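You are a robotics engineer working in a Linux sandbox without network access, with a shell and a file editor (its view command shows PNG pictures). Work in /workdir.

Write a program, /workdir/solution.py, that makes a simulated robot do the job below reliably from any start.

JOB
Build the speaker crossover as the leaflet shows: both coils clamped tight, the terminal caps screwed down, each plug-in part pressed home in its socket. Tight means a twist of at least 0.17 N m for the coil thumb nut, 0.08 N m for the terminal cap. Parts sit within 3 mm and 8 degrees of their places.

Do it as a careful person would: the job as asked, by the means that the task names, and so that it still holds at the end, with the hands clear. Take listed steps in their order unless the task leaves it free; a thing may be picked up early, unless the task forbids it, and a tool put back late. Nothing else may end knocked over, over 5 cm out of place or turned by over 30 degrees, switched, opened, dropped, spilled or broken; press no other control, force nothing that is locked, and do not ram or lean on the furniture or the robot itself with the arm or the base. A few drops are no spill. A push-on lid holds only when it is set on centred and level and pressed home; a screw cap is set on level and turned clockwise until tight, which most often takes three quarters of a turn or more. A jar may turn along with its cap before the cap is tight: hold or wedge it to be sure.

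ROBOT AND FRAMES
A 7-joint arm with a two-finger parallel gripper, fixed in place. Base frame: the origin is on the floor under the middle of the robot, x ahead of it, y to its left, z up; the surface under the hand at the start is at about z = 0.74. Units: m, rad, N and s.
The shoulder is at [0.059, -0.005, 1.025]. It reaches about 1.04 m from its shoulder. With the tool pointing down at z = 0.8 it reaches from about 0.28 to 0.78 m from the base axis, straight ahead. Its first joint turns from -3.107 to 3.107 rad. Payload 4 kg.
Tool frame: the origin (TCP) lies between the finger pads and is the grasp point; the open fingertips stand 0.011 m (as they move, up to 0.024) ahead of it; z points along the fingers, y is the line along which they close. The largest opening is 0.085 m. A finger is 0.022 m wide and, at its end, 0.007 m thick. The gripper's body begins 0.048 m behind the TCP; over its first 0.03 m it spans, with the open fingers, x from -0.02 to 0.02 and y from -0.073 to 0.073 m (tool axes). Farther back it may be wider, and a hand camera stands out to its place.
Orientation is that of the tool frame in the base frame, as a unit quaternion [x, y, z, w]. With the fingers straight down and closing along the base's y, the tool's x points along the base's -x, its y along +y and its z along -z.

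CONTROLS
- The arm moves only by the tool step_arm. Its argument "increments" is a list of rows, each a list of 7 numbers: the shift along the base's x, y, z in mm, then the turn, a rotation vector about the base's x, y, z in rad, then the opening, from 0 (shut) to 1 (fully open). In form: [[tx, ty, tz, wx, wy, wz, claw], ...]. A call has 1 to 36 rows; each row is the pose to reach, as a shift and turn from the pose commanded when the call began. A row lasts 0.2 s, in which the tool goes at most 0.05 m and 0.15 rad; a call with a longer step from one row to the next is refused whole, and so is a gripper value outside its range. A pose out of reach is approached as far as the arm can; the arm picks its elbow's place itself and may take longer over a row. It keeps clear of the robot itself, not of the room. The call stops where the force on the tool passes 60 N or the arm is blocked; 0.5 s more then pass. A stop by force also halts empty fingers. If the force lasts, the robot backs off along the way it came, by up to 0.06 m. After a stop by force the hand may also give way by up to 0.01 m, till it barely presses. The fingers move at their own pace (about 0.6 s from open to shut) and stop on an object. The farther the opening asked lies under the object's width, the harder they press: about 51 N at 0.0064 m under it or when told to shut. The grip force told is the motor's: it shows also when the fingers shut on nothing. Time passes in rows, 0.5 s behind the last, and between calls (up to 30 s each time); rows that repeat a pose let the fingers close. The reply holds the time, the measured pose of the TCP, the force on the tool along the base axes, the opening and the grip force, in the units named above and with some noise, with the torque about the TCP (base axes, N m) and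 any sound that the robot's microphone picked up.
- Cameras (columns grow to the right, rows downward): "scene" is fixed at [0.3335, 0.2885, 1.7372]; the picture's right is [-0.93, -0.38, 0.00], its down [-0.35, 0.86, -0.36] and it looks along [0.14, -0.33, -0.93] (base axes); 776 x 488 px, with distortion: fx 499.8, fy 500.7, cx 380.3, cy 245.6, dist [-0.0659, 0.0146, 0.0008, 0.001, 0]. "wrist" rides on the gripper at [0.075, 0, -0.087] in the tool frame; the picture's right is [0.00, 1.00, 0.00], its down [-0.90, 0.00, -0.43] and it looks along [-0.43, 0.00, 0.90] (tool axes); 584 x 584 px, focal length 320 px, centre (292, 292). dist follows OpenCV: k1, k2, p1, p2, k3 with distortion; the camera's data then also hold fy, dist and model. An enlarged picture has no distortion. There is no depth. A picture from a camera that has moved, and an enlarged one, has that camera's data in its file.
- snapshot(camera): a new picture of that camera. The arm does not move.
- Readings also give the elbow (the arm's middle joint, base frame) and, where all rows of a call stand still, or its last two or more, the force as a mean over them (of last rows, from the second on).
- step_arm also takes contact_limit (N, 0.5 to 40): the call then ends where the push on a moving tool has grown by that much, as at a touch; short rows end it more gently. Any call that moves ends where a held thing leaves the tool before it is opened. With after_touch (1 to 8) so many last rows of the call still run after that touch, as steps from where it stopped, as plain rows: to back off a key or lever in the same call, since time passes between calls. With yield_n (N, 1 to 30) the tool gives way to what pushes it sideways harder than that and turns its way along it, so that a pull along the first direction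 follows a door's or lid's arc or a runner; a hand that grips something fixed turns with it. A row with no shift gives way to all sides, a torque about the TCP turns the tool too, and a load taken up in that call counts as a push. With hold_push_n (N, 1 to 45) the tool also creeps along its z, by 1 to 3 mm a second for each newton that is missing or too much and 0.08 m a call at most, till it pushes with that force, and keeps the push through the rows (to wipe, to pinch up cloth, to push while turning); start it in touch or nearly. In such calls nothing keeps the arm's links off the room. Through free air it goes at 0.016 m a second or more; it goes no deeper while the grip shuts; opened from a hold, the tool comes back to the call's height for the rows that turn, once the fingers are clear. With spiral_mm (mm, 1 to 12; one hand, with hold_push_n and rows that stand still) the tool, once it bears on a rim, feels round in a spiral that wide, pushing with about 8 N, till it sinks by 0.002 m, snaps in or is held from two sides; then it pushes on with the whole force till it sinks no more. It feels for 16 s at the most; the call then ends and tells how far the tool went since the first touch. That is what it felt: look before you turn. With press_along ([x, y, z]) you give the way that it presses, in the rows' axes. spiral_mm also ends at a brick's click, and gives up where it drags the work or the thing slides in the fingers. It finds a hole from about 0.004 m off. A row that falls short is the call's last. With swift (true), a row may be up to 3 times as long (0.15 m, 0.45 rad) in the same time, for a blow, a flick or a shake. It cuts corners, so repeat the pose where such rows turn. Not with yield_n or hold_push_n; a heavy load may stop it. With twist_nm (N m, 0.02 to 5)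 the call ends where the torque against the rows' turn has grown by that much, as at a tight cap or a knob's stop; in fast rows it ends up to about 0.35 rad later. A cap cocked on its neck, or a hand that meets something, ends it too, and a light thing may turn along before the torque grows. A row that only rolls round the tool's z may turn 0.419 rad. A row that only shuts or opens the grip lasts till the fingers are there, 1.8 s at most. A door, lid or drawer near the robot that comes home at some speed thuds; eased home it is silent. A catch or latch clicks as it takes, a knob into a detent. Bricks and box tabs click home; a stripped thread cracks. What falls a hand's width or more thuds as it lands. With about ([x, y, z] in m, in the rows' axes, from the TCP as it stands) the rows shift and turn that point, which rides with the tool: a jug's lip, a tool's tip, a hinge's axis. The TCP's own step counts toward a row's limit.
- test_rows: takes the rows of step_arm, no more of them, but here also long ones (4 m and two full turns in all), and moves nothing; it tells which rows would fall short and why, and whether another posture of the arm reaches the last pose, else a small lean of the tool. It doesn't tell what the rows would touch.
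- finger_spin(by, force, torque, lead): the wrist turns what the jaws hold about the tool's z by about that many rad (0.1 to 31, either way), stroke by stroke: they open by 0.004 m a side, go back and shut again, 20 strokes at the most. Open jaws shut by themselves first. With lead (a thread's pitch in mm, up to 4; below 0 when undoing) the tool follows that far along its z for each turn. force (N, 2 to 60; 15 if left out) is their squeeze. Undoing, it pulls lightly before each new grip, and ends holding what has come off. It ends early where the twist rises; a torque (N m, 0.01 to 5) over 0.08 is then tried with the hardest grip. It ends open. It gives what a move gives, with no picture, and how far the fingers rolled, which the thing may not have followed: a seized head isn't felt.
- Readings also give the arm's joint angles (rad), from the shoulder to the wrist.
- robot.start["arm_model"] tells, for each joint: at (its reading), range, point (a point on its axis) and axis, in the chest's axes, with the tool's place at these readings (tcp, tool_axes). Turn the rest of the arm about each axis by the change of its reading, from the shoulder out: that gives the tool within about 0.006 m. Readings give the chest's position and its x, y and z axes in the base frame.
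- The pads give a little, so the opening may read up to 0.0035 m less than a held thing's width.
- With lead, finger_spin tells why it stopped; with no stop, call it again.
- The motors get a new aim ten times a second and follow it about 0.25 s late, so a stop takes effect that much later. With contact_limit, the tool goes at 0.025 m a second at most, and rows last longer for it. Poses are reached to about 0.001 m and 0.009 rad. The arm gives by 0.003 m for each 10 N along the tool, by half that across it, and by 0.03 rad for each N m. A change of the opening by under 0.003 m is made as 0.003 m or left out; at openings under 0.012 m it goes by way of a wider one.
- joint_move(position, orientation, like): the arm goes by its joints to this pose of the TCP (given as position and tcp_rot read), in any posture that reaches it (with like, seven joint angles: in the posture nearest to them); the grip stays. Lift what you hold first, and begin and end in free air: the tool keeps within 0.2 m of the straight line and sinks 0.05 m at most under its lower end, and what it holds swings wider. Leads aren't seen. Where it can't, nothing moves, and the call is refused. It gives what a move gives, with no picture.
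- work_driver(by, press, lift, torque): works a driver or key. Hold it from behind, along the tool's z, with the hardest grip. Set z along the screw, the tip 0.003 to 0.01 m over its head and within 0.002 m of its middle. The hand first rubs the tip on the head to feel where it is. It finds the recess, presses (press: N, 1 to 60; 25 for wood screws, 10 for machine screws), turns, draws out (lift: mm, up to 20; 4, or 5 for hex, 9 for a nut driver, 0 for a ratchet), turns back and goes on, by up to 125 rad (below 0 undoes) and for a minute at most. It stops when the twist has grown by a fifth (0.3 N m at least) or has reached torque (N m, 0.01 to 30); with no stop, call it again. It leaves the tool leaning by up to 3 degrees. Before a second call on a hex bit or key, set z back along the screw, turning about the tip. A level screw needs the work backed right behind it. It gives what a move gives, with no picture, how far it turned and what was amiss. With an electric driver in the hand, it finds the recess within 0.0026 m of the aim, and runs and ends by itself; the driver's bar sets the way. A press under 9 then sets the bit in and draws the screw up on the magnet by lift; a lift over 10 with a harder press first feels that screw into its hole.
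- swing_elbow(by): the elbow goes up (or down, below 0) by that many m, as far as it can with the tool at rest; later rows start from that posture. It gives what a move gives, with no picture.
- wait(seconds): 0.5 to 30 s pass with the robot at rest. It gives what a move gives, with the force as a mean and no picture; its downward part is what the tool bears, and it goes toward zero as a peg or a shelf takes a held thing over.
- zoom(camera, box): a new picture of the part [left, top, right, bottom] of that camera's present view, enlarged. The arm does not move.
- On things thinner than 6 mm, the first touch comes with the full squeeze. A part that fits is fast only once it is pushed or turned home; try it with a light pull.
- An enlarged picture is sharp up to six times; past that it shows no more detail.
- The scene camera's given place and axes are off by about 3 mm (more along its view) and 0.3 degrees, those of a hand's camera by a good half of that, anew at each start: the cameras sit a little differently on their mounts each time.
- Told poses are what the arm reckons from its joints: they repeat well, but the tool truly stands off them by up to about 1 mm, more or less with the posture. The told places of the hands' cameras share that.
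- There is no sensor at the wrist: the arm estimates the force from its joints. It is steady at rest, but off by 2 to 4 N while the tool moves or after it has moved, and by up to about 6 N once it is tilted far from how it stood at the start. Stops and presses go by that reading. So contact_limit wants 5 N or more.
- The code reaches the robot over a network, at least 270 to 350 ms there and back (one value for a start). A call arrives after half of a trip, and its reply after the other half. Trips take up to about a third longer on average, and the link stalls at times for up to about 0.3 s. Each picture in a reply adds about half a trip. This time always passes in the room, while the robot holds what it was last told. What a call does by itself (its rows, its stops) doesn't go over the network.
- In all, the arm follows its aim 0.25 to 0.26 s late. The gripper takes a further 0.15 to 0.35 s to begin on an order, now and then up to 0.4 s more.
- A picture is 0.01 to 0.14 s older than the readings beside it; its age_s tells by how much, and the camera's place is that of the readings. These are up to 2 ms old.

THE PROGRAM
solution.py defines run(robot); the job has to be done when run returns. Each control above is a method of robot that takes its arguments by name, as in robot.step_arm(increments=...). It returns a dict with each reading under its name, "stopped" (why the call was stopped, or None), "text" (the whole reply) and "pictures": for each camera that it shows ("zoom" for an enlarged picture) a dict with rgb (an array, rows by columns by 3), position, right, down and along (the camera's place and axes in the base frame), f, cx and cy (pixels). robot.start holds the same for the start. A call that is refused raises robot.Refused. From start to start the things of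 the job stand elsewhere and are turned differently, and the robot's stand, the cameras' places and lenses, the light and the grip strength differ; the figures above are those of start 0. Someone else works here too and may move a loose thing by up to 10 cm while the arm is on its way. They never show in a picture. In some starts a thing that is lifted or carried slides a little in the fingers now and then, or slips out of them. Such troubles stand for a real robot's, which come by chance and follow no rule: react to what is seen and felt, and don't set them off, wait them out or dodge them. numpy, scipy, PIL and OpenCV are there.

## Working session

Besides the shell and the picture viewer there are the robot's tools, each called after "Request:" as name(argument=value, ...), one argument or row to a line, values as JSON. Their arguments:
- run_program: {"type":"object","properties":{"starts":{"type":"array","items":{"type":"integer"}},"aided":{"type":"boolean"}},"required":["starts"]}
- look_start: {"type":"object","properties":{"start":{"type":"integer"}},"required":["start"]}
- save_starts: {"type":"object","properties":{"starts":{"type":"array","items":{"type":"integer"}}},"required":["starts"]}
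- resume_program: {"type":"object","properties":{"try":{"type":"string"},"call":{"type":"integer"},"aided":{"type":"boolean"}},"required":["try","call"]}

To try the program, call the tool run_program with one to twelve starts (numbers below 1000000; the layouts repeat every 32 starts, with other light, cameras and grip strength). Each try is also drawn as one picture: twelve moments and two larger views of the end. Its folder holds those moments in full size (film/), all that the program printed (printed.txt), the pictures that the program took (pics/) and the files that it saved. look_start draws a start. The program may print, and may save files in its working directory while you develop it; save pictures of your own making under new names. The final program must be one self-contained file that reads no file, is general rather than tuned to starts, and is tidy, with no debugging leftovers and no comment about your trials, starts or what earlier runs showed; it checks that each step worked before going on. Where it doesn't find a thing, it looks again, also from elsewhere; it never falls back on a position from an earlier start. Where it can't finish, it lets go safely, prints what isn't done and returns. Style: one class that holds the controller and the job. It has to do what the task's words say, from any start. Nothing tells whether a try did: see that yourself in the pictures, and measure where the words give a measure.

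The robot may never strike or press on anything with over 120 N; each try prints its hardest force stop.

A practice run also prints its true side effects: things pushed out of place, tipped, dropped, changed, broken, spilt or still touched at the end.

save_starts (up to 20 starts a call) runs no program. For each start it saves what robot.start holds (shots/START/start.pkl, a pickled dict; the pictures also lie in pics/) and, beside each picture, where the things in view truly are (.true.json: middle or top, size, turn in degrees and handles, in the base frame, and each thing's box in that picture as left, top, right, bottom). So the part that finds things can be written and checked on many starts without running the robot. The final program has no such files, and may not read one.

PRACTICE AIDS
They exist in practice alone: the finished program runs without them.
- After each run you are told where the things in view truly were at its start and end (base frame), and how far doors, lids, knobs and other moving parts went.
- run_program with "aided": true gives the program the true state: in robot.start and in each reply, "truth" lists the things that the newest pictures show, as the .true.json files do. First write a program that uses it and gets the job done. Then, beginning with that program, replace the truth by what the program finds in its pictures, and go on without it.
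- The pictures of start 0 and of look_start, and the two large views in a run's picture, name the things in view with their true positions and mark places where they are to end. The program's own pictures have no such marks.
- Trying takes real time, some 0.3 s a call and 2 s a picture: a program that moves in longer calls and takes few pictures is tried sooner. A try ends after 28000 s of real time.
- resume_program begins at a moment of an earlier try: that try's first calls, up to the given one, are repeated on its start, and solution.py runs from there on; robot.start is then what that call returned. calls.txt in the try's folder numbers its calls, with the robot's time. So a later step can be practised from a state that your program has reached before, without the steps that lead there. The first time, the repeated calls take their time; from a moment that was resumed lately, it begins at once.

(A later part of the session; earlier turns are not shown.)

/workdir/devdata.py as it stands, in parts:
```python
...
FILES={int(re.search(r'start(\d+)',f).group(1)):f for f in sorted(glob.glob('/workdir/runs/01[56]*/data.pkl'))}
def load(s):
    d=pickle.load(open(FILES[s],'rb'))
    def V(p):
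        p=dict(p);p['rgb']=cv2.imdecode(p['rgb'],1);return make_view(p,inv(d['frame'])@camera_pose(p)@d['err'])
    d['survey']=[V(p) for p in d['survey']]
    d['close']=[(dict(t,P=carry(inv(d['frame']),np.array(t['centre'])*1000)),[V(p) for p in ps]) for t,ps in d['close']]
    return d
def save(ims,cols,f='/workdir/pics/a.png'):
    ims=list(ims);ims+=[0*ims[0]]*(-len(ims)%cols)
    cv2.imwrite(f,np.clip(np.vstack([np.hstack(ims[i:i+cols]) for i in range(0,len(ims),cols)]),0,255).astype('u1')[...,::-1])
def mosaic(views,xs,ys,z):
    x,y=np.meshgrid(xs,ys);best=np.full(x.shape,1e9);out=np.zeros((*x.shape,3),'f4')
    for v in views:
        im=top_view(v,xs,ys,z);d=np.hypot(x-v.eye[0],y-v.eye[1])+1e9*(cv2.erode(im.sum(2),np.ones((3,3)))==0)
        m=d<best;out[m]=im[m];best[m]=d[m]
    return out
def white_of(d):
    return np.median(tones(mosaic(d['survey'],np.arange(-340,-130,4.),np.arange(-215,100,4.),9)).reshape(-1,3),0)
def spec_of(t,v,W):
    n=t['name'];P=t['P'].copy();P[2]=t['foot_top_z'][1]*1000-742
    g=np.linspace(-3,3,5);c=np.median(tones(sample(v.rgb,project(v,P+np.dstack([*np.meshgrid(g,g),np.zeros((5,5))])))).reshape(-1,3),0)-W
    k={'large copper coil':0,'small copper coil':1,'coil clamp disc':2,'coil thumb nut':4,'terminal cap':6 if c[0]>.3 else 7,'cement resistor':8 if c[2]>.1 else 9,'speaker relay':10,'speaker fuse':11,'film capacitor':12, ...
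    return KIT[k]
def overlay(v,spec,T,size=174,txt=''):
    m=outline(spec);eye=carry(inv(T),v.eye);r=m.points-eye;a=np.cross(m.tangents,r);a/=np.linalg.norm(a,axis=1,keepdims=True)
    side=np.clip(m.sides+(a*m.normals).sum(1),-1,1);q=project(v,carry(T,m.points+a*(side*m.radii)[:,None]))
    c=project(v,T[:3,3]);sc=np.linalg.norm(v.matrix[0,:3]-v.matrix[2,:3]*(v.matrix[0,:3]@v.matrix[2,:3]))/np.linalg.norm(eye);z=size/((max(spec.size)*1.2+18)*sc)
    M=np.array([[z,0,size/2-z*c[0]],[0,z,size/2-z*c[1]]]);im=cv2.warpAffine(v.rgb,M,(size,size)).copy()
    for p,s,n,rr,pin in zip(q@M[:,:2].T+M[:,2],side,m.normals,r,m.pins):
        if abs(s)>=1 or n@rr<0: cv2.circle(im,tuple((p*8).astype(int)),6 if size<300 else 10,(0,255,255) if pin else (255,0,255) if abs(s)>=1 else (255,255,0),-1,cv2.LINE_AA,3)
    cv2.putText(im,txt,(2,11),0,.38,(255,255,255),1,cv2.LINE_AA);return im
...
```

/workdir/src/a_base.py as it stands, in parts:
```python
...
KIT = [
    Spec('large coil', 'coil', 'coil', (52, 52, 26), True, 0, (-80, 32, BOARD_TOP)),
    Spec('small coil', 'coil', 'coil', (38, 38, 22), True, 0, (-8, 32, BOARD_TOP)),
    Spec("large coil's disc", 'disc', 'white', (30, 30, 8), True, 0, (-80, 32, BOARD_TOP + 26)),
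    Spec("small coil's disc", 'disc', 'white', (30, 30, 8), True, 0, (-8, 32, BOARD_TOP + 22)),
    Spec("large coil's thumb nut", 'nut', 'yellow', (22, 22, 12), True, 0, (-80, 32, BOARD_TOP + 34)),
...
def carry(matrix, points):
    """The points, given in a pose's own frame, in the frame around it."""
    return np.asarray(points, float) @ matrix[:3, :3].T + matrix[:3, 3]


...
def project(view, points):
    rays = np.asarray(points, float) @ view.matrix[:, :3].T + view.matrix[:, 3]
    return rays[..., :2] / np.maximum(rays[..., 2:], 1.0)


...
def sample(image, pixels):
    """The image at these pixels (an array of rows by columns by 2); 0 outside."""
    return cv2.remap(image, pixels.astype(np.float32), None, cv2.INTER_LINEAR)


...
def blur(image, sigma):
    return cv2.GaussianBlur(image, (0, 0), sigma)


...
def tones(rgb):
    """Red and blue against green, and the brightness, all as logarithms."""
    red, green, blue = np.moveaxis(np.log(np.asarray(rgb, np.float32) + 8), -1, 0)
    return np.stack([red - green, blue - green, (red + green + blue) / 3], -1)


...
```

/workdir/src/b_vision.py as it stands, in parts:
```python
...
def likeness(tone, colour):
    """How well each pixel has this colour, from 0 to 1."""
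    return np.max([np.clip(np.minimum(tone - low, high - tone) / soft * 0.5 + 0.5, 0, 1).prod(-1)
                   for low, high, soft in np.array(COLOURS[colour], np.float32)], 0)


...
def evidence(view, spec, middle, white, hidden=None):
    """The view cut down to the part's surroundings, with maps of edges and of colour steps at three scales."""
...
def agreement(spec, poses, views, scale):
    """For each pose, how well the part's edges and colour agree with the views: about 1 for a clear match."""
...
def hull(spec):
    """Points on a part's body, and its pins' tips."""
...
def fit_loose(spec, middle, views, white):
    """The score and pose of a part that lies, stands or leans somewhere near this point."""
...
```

```bash
cd /workdir; cat pr.sh; cat tile.py; ls; ls runs
```

```text
#!/bin/bash
d=${1:-$(ls -d runs/* | tail -1)}
cat $d/printed.txt | sed 's/tcp_rot: //;s/position: //;s/wrist_//g;s/gripper_//;s/the force on the tool changed.*got/TOUCH/' | cut -c1-${W:-240}
import sys,glob
from PIL import Image, ImageDraw
def tile(files,out,cols=3,size=584,rot=180):
    rows=(len(files)+cols-1)//cols
    g=Image.new('RGB',(size*cols,size*rows))
    for i,f in enumerate(files):
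        m=Image.open(f).convert('RGB').rotate(rot); m.thumbnail((size,size)); ImageDraw.Draw(m).text((3,3),f.split('/')[-1],fill=(255,0,255)); g.paste(m,((i%cols)*size,(i//cols)*size))
    g.save(out)
if __name__=='__main__':
    import argparse
    a=argparse.ArgumentParser();a.add_argument('files',nargs='+');a.add_argument('-c',type=int,default=3);a.add_argument('-s',type=int,default=584);a.add_argument('-r',type=int,default=180);a.add_argument('-o',default='pics/a.png')
    a=a.parse_args();tile(a.files,a.o,a.c,a.s,a.r)
dev_collect.py
devdata.py
pics
pr.sh
probe_lib.py
runs
shots
solution.py
src
start0
tile.py
002_start0
003_start0
004_start0
005_start0
006_start0
007_start0
008_start0
010_start0
011_start0
012_start0
013_start0
014_start0
015_start0
015_start11
015_start13
015_start3
015_start8
015_start9
016_start15
016_start18
016_start21
016_start3
016_start4
016_start7
016_start8
```

View /workdir/start0/pics/000_scene.png

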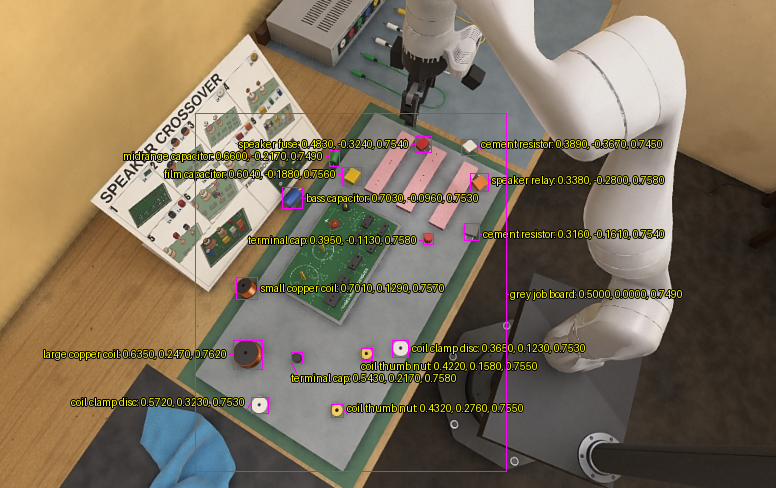

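```bash
cd /workdir && cat /tmp/t11.py /tmp/t10.py /tmp/t7.py; cat > /tmp/a1.py <<'E'
import sys; sys.path.insert(0,'/workdir')
from devdata import *
ims=[]
for s in (0,9,11,15):
    d=load(s)
    ims.append(mosaic(d['survey'],np.arange(-440,440,1.1),np.arange(260,-280,-1.1),12))
save(ims,2)
d=load(9)
for k,t in d['things'].items(): print({a:b for a,b in t.items() if a not in ('box','boxes')}); 
E
OMP_NUM_THREADS=1 python /tmp/a1.py | cut -c1-260 | head -30
```

```text
import sys;sys.path.insert(0,'/workdir')
from devdata import *
from multiprocessing import Pool
K=[KIT[k] for k in (0,1,2,4,6,7,8,9,10,11,12,13,14)]
def one(s):
    cv2.setNumThreads(1)
    d=load(s);W=white_of(d)
    F=[spot_parts(v,K,W) for v in d['survey']]
    sc,L=find_leaflet(d['survey'],W)
    T=[(spec_of(t,vs[0],W),t['P'],t,vs) for t,vs in d['close']];o=[]
    for i,sp in enumerate(K):
        c=sorted(sum([f[i] for f in F],[]),reverse=True);keep=[]
        for a in c:
            x,y,_=carry(inv(L),(a[1],a[2],0))
            if abs(x)<215 and y>0: continue
            if all(np.hypot(a[1]-b[1],a[2]-b[2])>14 for b in keep): keep.append(a)
        for j,a in enumerate(keep[:10]):
            if a[0]<.3 : break
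            P=np.array([a[1],a[2],16]);dist,q,t,cv=min([(np.hypot(*(p[:2]-a[1:])),q.name,t,vs) for q,p,t,vs in T],key=lambda x:x[0])
            vs=[v for v in d['survey'] if np.abs(project(v,P)-292).max()<292-max(sp.size)*1.2]
            vs=sorted(vs,key=lambda v:np.linalg.norm(v.eye-P))[:3]
            if not vs: continue
            f,Tp=fit_loose(sp,P,vs,W)
            f2=fit_loose(sp,P,cv,W)[0] if dist<13 else np.nan
            o.append((s,sp.name,j,a[0],len(vs),f,q if dist<13 else str((int(a[1]),int(a[2]))),errors(t,sp,Tp),f2,Tp))
    return o
if __name__=='__main__':
    R=sum(Pool(2).map(one,sorted(FILES)),[]);pickle.dump(R,open('/tmp/sv.pkl','wb'))
    for sp in K:
        tr=[r for r in R if r[1]==sp.name==r[6]];fa=sorted([r for r in R if r[1]==sp.name!=r[6]],key=lambda r:-r[5])
        print(f'{sp.name[-16:]:16s}',len(tr),'true',np.percentile([r[5] for r in tr],[0,15,50]).round(2).tolist(),'err',np.percentile([np.linalg.norm(r[7][0]) for r in tr],[50,90,100]),'views',min(r[4] for r in tr),'false',[(r[0],round(float(r[5]),2),r[6][-11:]) for r in fa[:4]],'closefalse',np.nanmax([0]+[r[8] for r in fa]).round(2))
import sys;sys.path.insert(0,'/workdir')
from devdata import *
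from multiprocessing import Pool
K=[KIT[k] for k in (0,1,2,4,6,7,8,9,10,11,12,13,14)]
def one(s):
    cv2.setNumThreads(1)
    d=load(s);W=white_of(d);t0=time.time()
    F=[spot_parts(v,K,W) for v in d['survey']];t1=time.time()
    sc,L=find_leaflet(d['survey'],W)
    T=[(spec_of(t,vs[0],W),t['P']) for t,vs in d['close']];o=[]
    for i,sp in enumerate(K):
        c=sorted(sum([f[i] for f in F],[]),reverse=True);keep=[]
        for a in c:
            x,y,_=carry(inv(L),(a[1],a[2],0))
            if abs(x)<215 and y>0: continue
            if all(np.hypot(a[1]-b[1],a[2]-b[2])>14 for b in keep): keep.append(a)
        lab=[min([(np.hypot(*(P[:2]-a[1:])),q.name) for q,P in T]) for a in keep]
        rk=[j for j,l in enumerate(lab) if l[0]<13 and l[1]==sp.name]
        n=sum(q.name==sp.name for q,P in T)
        if n==0 or rk[:n]!=list(range(n)) or keep[rk[n-1]][0]<.45 : o.append(f"{sp.name}:{n}{rk} "+','.join(f"{a[0]:.2f}{l[1][:9] if l[0]<13 else (int(a[1]),int(a[2]))}" for a,l in list(zip(keep,lab))[:min(max(rk+[2])+1,4)]))
    return s,round(t1-t0,1),round(sc,2),L[:2,3],round(bearing(L[:3,0])),' | '.join(o)
if __name__=='__main__':
    for r in Pool(2).map(one,sorted(FILES)): print(*r)
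import sys;sys.path.insert(0,'/workdir')
from devdata import *
from multiprocessing import Pool
def one(s):
    cv2.setNumThreads(1)
    d=load(s);W=white_of(d);out=[]
    for t,vs in d['close']:
        spec=spec_of(t,vs[0],W);t0=time.time()
        sc,T=fit_loose(spec,t['P']+np.random.default_rng(1).uniform(-4,4,3),vs,W)
        e,dt=errors(t,spec,T)
        out.append((s,spec.name,sc,e,dt,t['tilt'],time.time()-t0,[overlay(v,spec,T,txt=f'{s} {sc:.2f} e{np.linalg.norm(e):.1f} t{dt:.0f}') for v in vs],T))
    return out
if __name__=='__main__':
    S=[int(a) for a in sys.argv[1:]] or sorted(FILES)
    R=sum(Pool(2).map(one,S),[])
    pickle.dump(R,open('/tmp/fits.pkl','wb'))
    for sp in KIT:
        r=[x for x in R if x[1]==sp.name]
        if r: print(f'{sp.name:24s}','score',np.percentile([x[2] for x in r],[0,50,100]).round(2).tolist(),'err',np.percentile([np.linalg.norm(x[3]) for x in r],[50,100]),'dz',np.median([x[3][2] for x in r]).round(1),'tilt',np.percentile([abs(x[4]) for x in r],[50,100]),'time',np.mean([x[6] for x in r]).round(1))
    R.sort(key=lambda x:-np.linalg.norm(x[3])-abs(x[4])/3)
    save(sum([x[7] for x in R[:30]],[]),10)
{'name': 'large copper coil', 'centre': [0.796, 0.349, 0.762], 'size': [0.052, 0.052, 0.026], 'yaw': 177.0, 'tilt': 0, 'foot_top_z': [0.749, 0.775]}
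{'name': 'coil clamp disc', 'centre': [0.524, 0.257, 0.753], 'size': [0.03, 0.03, 0.008], 'yaw': -86.0, 'tilt': 0, 'foot_top_z': [0.749, 0.757]}
{'name': 'small copper coil', 'centre': [0.735, 0.234, 0.76], 'size': [0.038, 0.038, 0.022], 'yaw': 59.0, 'tilt': 0, 'foot_top_z': [0.749, 0.771]}
{'name': 'coil clamp disc', 'centre': [0.463, 0.187, 0.753], 'size': [0.03, 0.03, 0.008], 'yaw': 173.0, 'tilt': 0, 'foot_top_z': [0.749, 0.757]}
{'name': 'coil thumb nut', 'centre': [0.79, 0.415, 0.75], 'size': [0.022, 0.022, 0.012], 'yaw': -5.0, 'tilt': 51, 'foot_top_z': [0.736, 0.764]}
{'name': 'coil thumb nut', 'centre': [0.47, 0.027, 0.755], 'size': [0.022, 0.022, 0.012], 'yaw': -87.0, 'tilt': 0, 'foot_top_z': [0.749, 0.761]}
{'name': 'terminal cap', 'centre': [0.634, 0.242, 0.758], 'size': [0.018, 0.018, 0.018], 'yaw': 22.0, 'tilt': 0, 'foot_top_z': [0.749, 0.767]}
{'name': 'terminal cap', 'centre': [0.457, 0.304, 0.758], 'size': [0.018, 0.018, 0.018], 'yaw': 86.0, 'tilt': 0, 'foot_top_z': [0.749, 0.767]}
{'name': 'bass capacitor', 'centre': [0.68, -0.114, 0.762], 'size': [0.025, 0.025, 0.048], 'yaw': 59.0, 'tilt': 90, 'foot_top_z': [0.745, 0.778]}
{'name': 'midrange capacitor', 'centre': [0.555, -0.139, 0.758], 'size': [0.018, 0.018, 0.038], 'yaw': 138.0, 'tilt': 90, 'foot_top_z': [0.747, 0.768]}
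{'name': 'film capacitor', 'centre': [0.628, -0.229, 0.756], 'size': [0.031, 0.015, 0.033], 'yaw': 118.0, 'tilt': 90, 'foot_top_z': [0.749, 0.764]}
{'name': 'cement resistor', 'centre': [0.475, 0.235, 0.754], 'size': [0.026, 0.011, 0.032], 'yaw': -134.0, 'tilt': 90, 'foot_top_z': [0.749, 0.76]}
{'name': 'cement resistor', 'centre': [0.394, -0.143, 0.754], 'size': [0.026, 0.011, 0.032], 'yaw': 159.0, 'tilt': 90, 'foot_top_z': [0.749, 0.76]}
{'name': 'speaker relay', 'centre': [0.398, -0.081, 0.755], 'size': [0.028, 0.013, 0.033], 'yaw': -88.0, 'tilt': 90, 'foot_top_z': [0.749, 0.762]}
{'name': 'speaker fuse', 'centre': [0.49, -0.263, 0.749], 'size': [0.03, 0.01, 0.03], 'yaw': -131.0, 'tilt': 84, 'foot_top_z': [0.738, 0.76]}
{'name': 'grey job board', 'centre': [0.581, 0.094, 0.749], 'size': [0.7, 0.34, 0.019], 'yaw': -102.0, 'tilt': 0, 'foot_top_z': [0.74, 0.759]}
{'name': 'crossover board', 'centre': [0.635, 0.083, 0.777], 'size': [0.25, 0.164, 0.056], 'yaw': -102.0, 'tilt': 0, 'foot_top_z': [0.749, 0.805]}
{'name': 'polishing cloth', 'centre': [0.776, 0.604, 0.754], 'corners': [[0.671, 0.588, 0.748], [0.746, 0.473, 0.765], [0.883, 0.481, 0.741], [0.779, 0.743, 0.745]], 'top_z': 0.785, 'own_corners': [[0.764, 0.725, 0.741], [0.788, 0.634, 0.741], [0.883, 0.481, 0
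{'name': 'green signal lead', 'centre': [0.625, -0.383, 0.742], 'corners': [[0.543, -0.348, 0.742], [0.536, -0.387, 0.742], [0.723, -0.433, 0.746], [0.735, -0.376, 0.746]], 'top_z': 0.746}
```

View /workdir/pics/a.png

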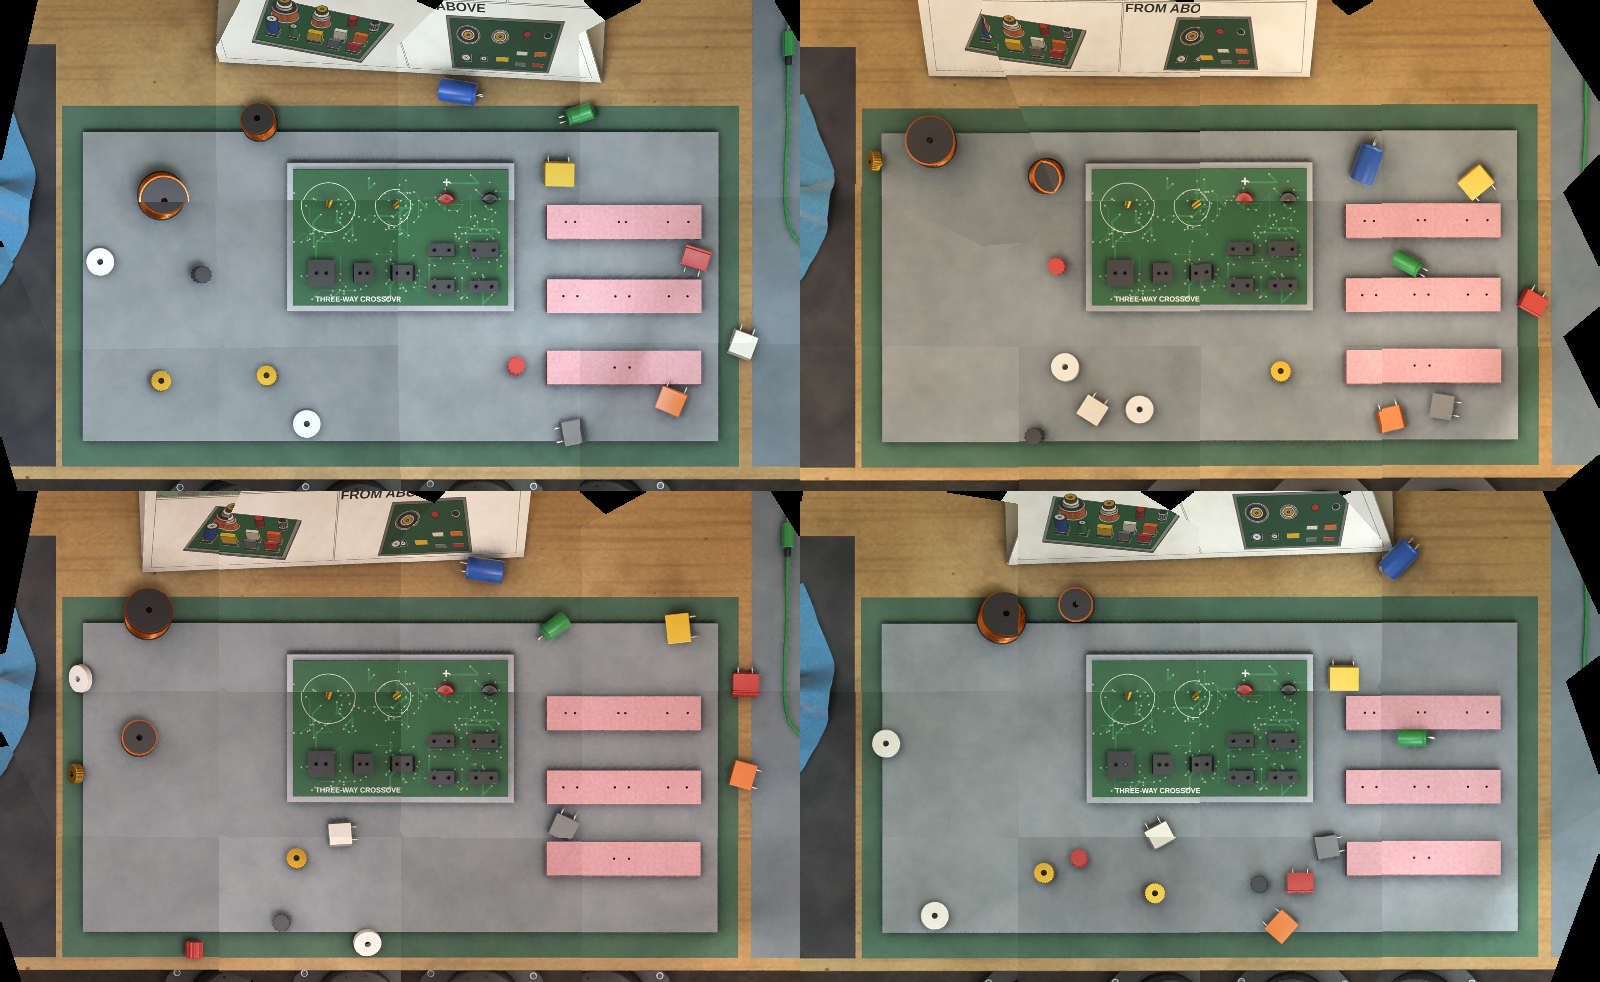

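```bash
cd /workdir
cat > /tmp/t12.py <<'E'
import sys;sys.path.insert(0,'/workdir')
from devdata import *
from multiprocessing import Pool
K=[KIT[k] for k in (0,1,2,4,6,7,8,9,10,11,12,13,14)]
def filled(spec,part,views,white):
    pts=carry(part,hull(spec)[0]*np.array([0.4,0.6,0.8])[:,None,None])
    return [likeness(tones(sample(blur(v.rgb,1.0),project(v,pts)))-white,spec.colour).mean() for v in views]
def one(s):
    cv2.setNumThreads(1)
    d=load(s);W=white_of(d);out=[]
    for t,vs in d['close']:
        true=spec_of(t,vs[0],W)
        if s==3 and true==KIT[8] and t['tilt']<20: true=KIT[9]
        for sp in K:
            g=np.linspace(-6,6,7);pts=t['P']+np.dstack([*np.meshgrid(g,g),np.zeros((7,7))+4])
            if sp!=true and likeness(tones(sample(vs[0].rgb,project(vs[0],pts)))-W,sp.colour).mean()<.05: continue
            sc,T=fit_loose(sp,t['P'],vs,W)
            per=[agreement(sp,T[None],[evidence(v,sp,t['P'],W)],2)[0] for v in vs]
            out.append((s,sp.name,true.name,sc,min(per),np.mean(filled(sp,T,vs,W))))
    return out
if __name__=='__main__':
    R=sum(Pool(2).map(one,sorted(FILES)),[]);pickle.dump(R,open('/tmp/cl.pkl','wb'))
    for sp in K:
        tr=np.array([r[3:] for r in R if r[1]==sp.name==r[2]]);fa=sorted([r for r in R if r[1]==sp.name!=r[2]],key=lambda r:-r[3]*min(1,r[5]/.6))
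        print(f'{sp.name[-16:]:16s}',len(tr),'min',tr.min(0).round(2).tolist(),'med',np.median(tr,0).round(2).tolist(),'false',[(r[0],r[2][-9:],round(float(r[3]),2),round(float(r[5]),2)) for r in fa[:3]])
E
time OMP_NUM_THREADS=1 python /tmp/t12.py
```

```text
large coil       11 min [0.42, 0.37, 0.84] med [0.49, 0.47, 0.93] false [(4, 'relay', 0.35, 0.65), (3, 'relay', 0.27, 0.68), (0, 'relay', 0.24, 0.63)]
small coil       11 min [0.46, 0.41, 0.66] med [0.52, 0.47, 0.94] false [(4, 'relay', 0.3, 0.65), (9, 'relay', 0.22, 0.88), (21, 'relay', 0.22, 0.82)]
arge coil's disc 22 min [0.68, 0.59, 0.74] med [0.8, 0.77, 0.85] false [(3, ' resistor', 0.3, 0.83), (3, ' resistor', 0.29, 0.58), (15, ' resistor', 0.2, 0.96)]
coil's thumb nut 22 min [0.51, 0.48, 0.65] med [0.59, 0.58, 0.85] false [(0, 'capacitor', 0.48, 1.0), (15, 'capacitor', 0.47, 1.0), (18, 'capacitor', 0.45, 1.0)]
red terminal cap 11 min [0.49, 0.48, 0.98] med [0.54, 0.54, 1.0] false [(7, 'fuse', 0.42, 1.0), (18, 'fuse', 0.4, 1.0), (11, 'fuse', 0.38, 1.0)]
ack terminal cap 11 min [0.35, 0.32, 0.57] med [0.39, 0.38, 0.8] false [(18, 'mall coil', 0.24, 0.95), (7, 'mall coil', 0.23, 0.95), (15, 'mall coil', 0.23, 0.96)]
white resistor   11 min [0.41, 0.41, 0.62] med [0.69, 0.63, 0.97] false [(3, ' resistor', 0.59, 0.82), (18, ' resistor', 0.53, 0.45), (4, "il's disc", 0.28, 0.84)]
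grey resistor    11 min [0.22, 0.15, 0.02] med [0.45, 0.4, 0.91] false [(3, ' resistor', 0.33, 0.67), (7, 'minal cap', 0.32, 0.45), (13, ' resistor', 0.46, 0.3)]
relay            11 min [0.62, 0.58, 0.72] med [0.67, 0.64, 1.0] false [(8, 'mall coil', 0.2, 0.25), (3, 'mall coil', 0.15, 0.22), (21, 'mall coil', 0.19, 0.15)]
fuse             11 min [0.6, 0.57, 0.97] med [0.67, 0.64, 1.0] false [(18, 'minal cap', 0.36, 0.63), (11, 'minal cap', 0.33, 0.72), (13, 'minal cap', 0.29, 0.77)]
film capacitor   11 min [0.58, 0.52, 0.99] med [0.71, 0.68, 1.0] false [(7, 'thumb nut', 0.21, 0.62), (8, 'thumb nut', 0.24, 0.48), (3, 'thumb nut', 0.24, 0.45)]
drange capacitor 11 min [0.38, 0.31, 0.77] med [0.45, 0.41, 0.84] false []
bass capacitor   11 min [0.42, 0.41, 0.97] med [0.52, 0.49, 1.0] false []
real	2m10.218s
user	3m54.899s
sys	0m5.349s
```

```bash
cd /workdir && cat > /tmp/a2.py <<'E'
import sys;sys.path.insert(0,'/workdir')
from devdata import *
ims=[]
for s in sorted(FILES):
    d=load(s);W=white_of(d)
    for t,vs in d['close']:
        if 'resistor' in t['name']:
            sc,T=max((fit_loose(KIT[k],t['P'],vs,W) for k in (8,9)),key=lambda x:x[0])
            pts=carry(T,hull(KIT[8])[0]*np.array([0.4,0.6,0.8])[:,None,None])
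            c=[np.median(tones(sample(v.rgb,project(v,pts))).reshape(-1,3),0)-W for v in vs]
            sv=sorted(d['survey'],key=lambda v:np.linalg.norm(v.eye-t['P']))[0]
            c2=np.median(tones(sample(sv.rgb,project(sv,pts))).reshape(-1,3),0)-W
            print(s,t['P'].round(),t['tilt'],np.round(c,2).tolist()[0].__repr__()[:0],' '.join(f'{x:.2f}' for x in c[0]),'|',f'{c[1][2]:.2f}','| survey',' '.join(f'{x:.2f}' for x in c2))
            ims.append(overlay(vs[0],KIT[8],T,txt=str(s),size=140))
save(ims,11)
E
OMP_NUM_THREADS=1 python /tmp/a2.py
```

```text
0 [ 378. -115.    4.] 90  0.08 -0.11 0.27 | 0.32 | survey 0.06 -0.07 0.43
0 [ 184. -215.   13.] 90  0.06 -0.04 -0.28 | -0.29 | survey 0.04 -0.02 -0.06
3 [ 244. -126.   27.] 0  0.02 -0.07 0.56 | 0.63 | survey -0.04 -0.05 0.61
3 [ 319. -114.   14.] 90  0.04 -0.04 0.11 | 0.13 | survey 0.02 -0.01 0.21
4 [ 201. -209.   14.] 90  0.06 -0.07 0.55 | 0.60 | survey 0.04 -0.05 0.60
4 [319.  86.  14.] 90  0.06 -0.06 -0.06 | 0.02 | survey 0.03 -0.02 0.09
7 [ -75. -194.   14.] 90  0.07 -0.07 0.35 | 0.29 | survey 0.06 -0.05 0.37
7 [ -56. -112.   14.] 90  0.04 -0.01 -0.07 | -0.15 | survey 0.03 0.00 -0.07
8 [  96. -207.   14.] 90  0.06 -0.05 -0.20 | 0.05 | survey 0.04 -0.01 0.03
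8 [ 103. -154.   14.] 90  0.06 -0.07 0.47 | 0.44 | survey 0.07 -0.07 0.47
9 [ 271. -189.   14.] 90  0.04 -0.02 -0.11 | -0.18 | survey 0.03 -0.01 0.00
9 [-115. -188.   14.] 90  0.07 -0.09 0.32 | 0.43 | survey 0.06 -0.07 0.38
11 [ 179. -104.   14.] 90  0.08 -0.08 -0.21 | -0.13 | survey 0.05 -0.03 -0.03
11 [ -64. -116.   14.] 90  0.05 -0.07 0.35 | 0.41 | survey 0.04 -0.07 0.39
13 [ 282. -211.   14.] 90  0.05 -0.04 -0.16 | -0.15 | survey 0.03 0.00 -0.02
13 [ 102. -141.   14.] 90  0.07 -0.09 0.26 | 0.27 | survey -0.01 -0.02 0.41
15 [ 143. -129.   14.] 90  0.03 -0.00 -0.02 | -0.02 | survey 0.03 0.01 0.02
15 [ -47. -113.   14.] 90  0.07 -0.08 0.40 | 0.34 | survey 0.06 -0.06 0.49
18 [ 141. -138.   13.] 90  0.04 -0.02 -0.03 | 0.09 | survey 0.03 0.00 0.07
18 [  49. -129.   13.] 90  0.09 -0.10 0.40 | 0.49 | survey 0.07 -0.07 0.48
21 [318.  58.  14.] 90  0.06 -0.09 0.37 | 0.22 | survey 0.05 -0.08 0.37
21 [ 185. -182.   14.] 90  0.06 -0.05 -0.16 | -0.12 | survey 0.04 -0.02 -0.08
```

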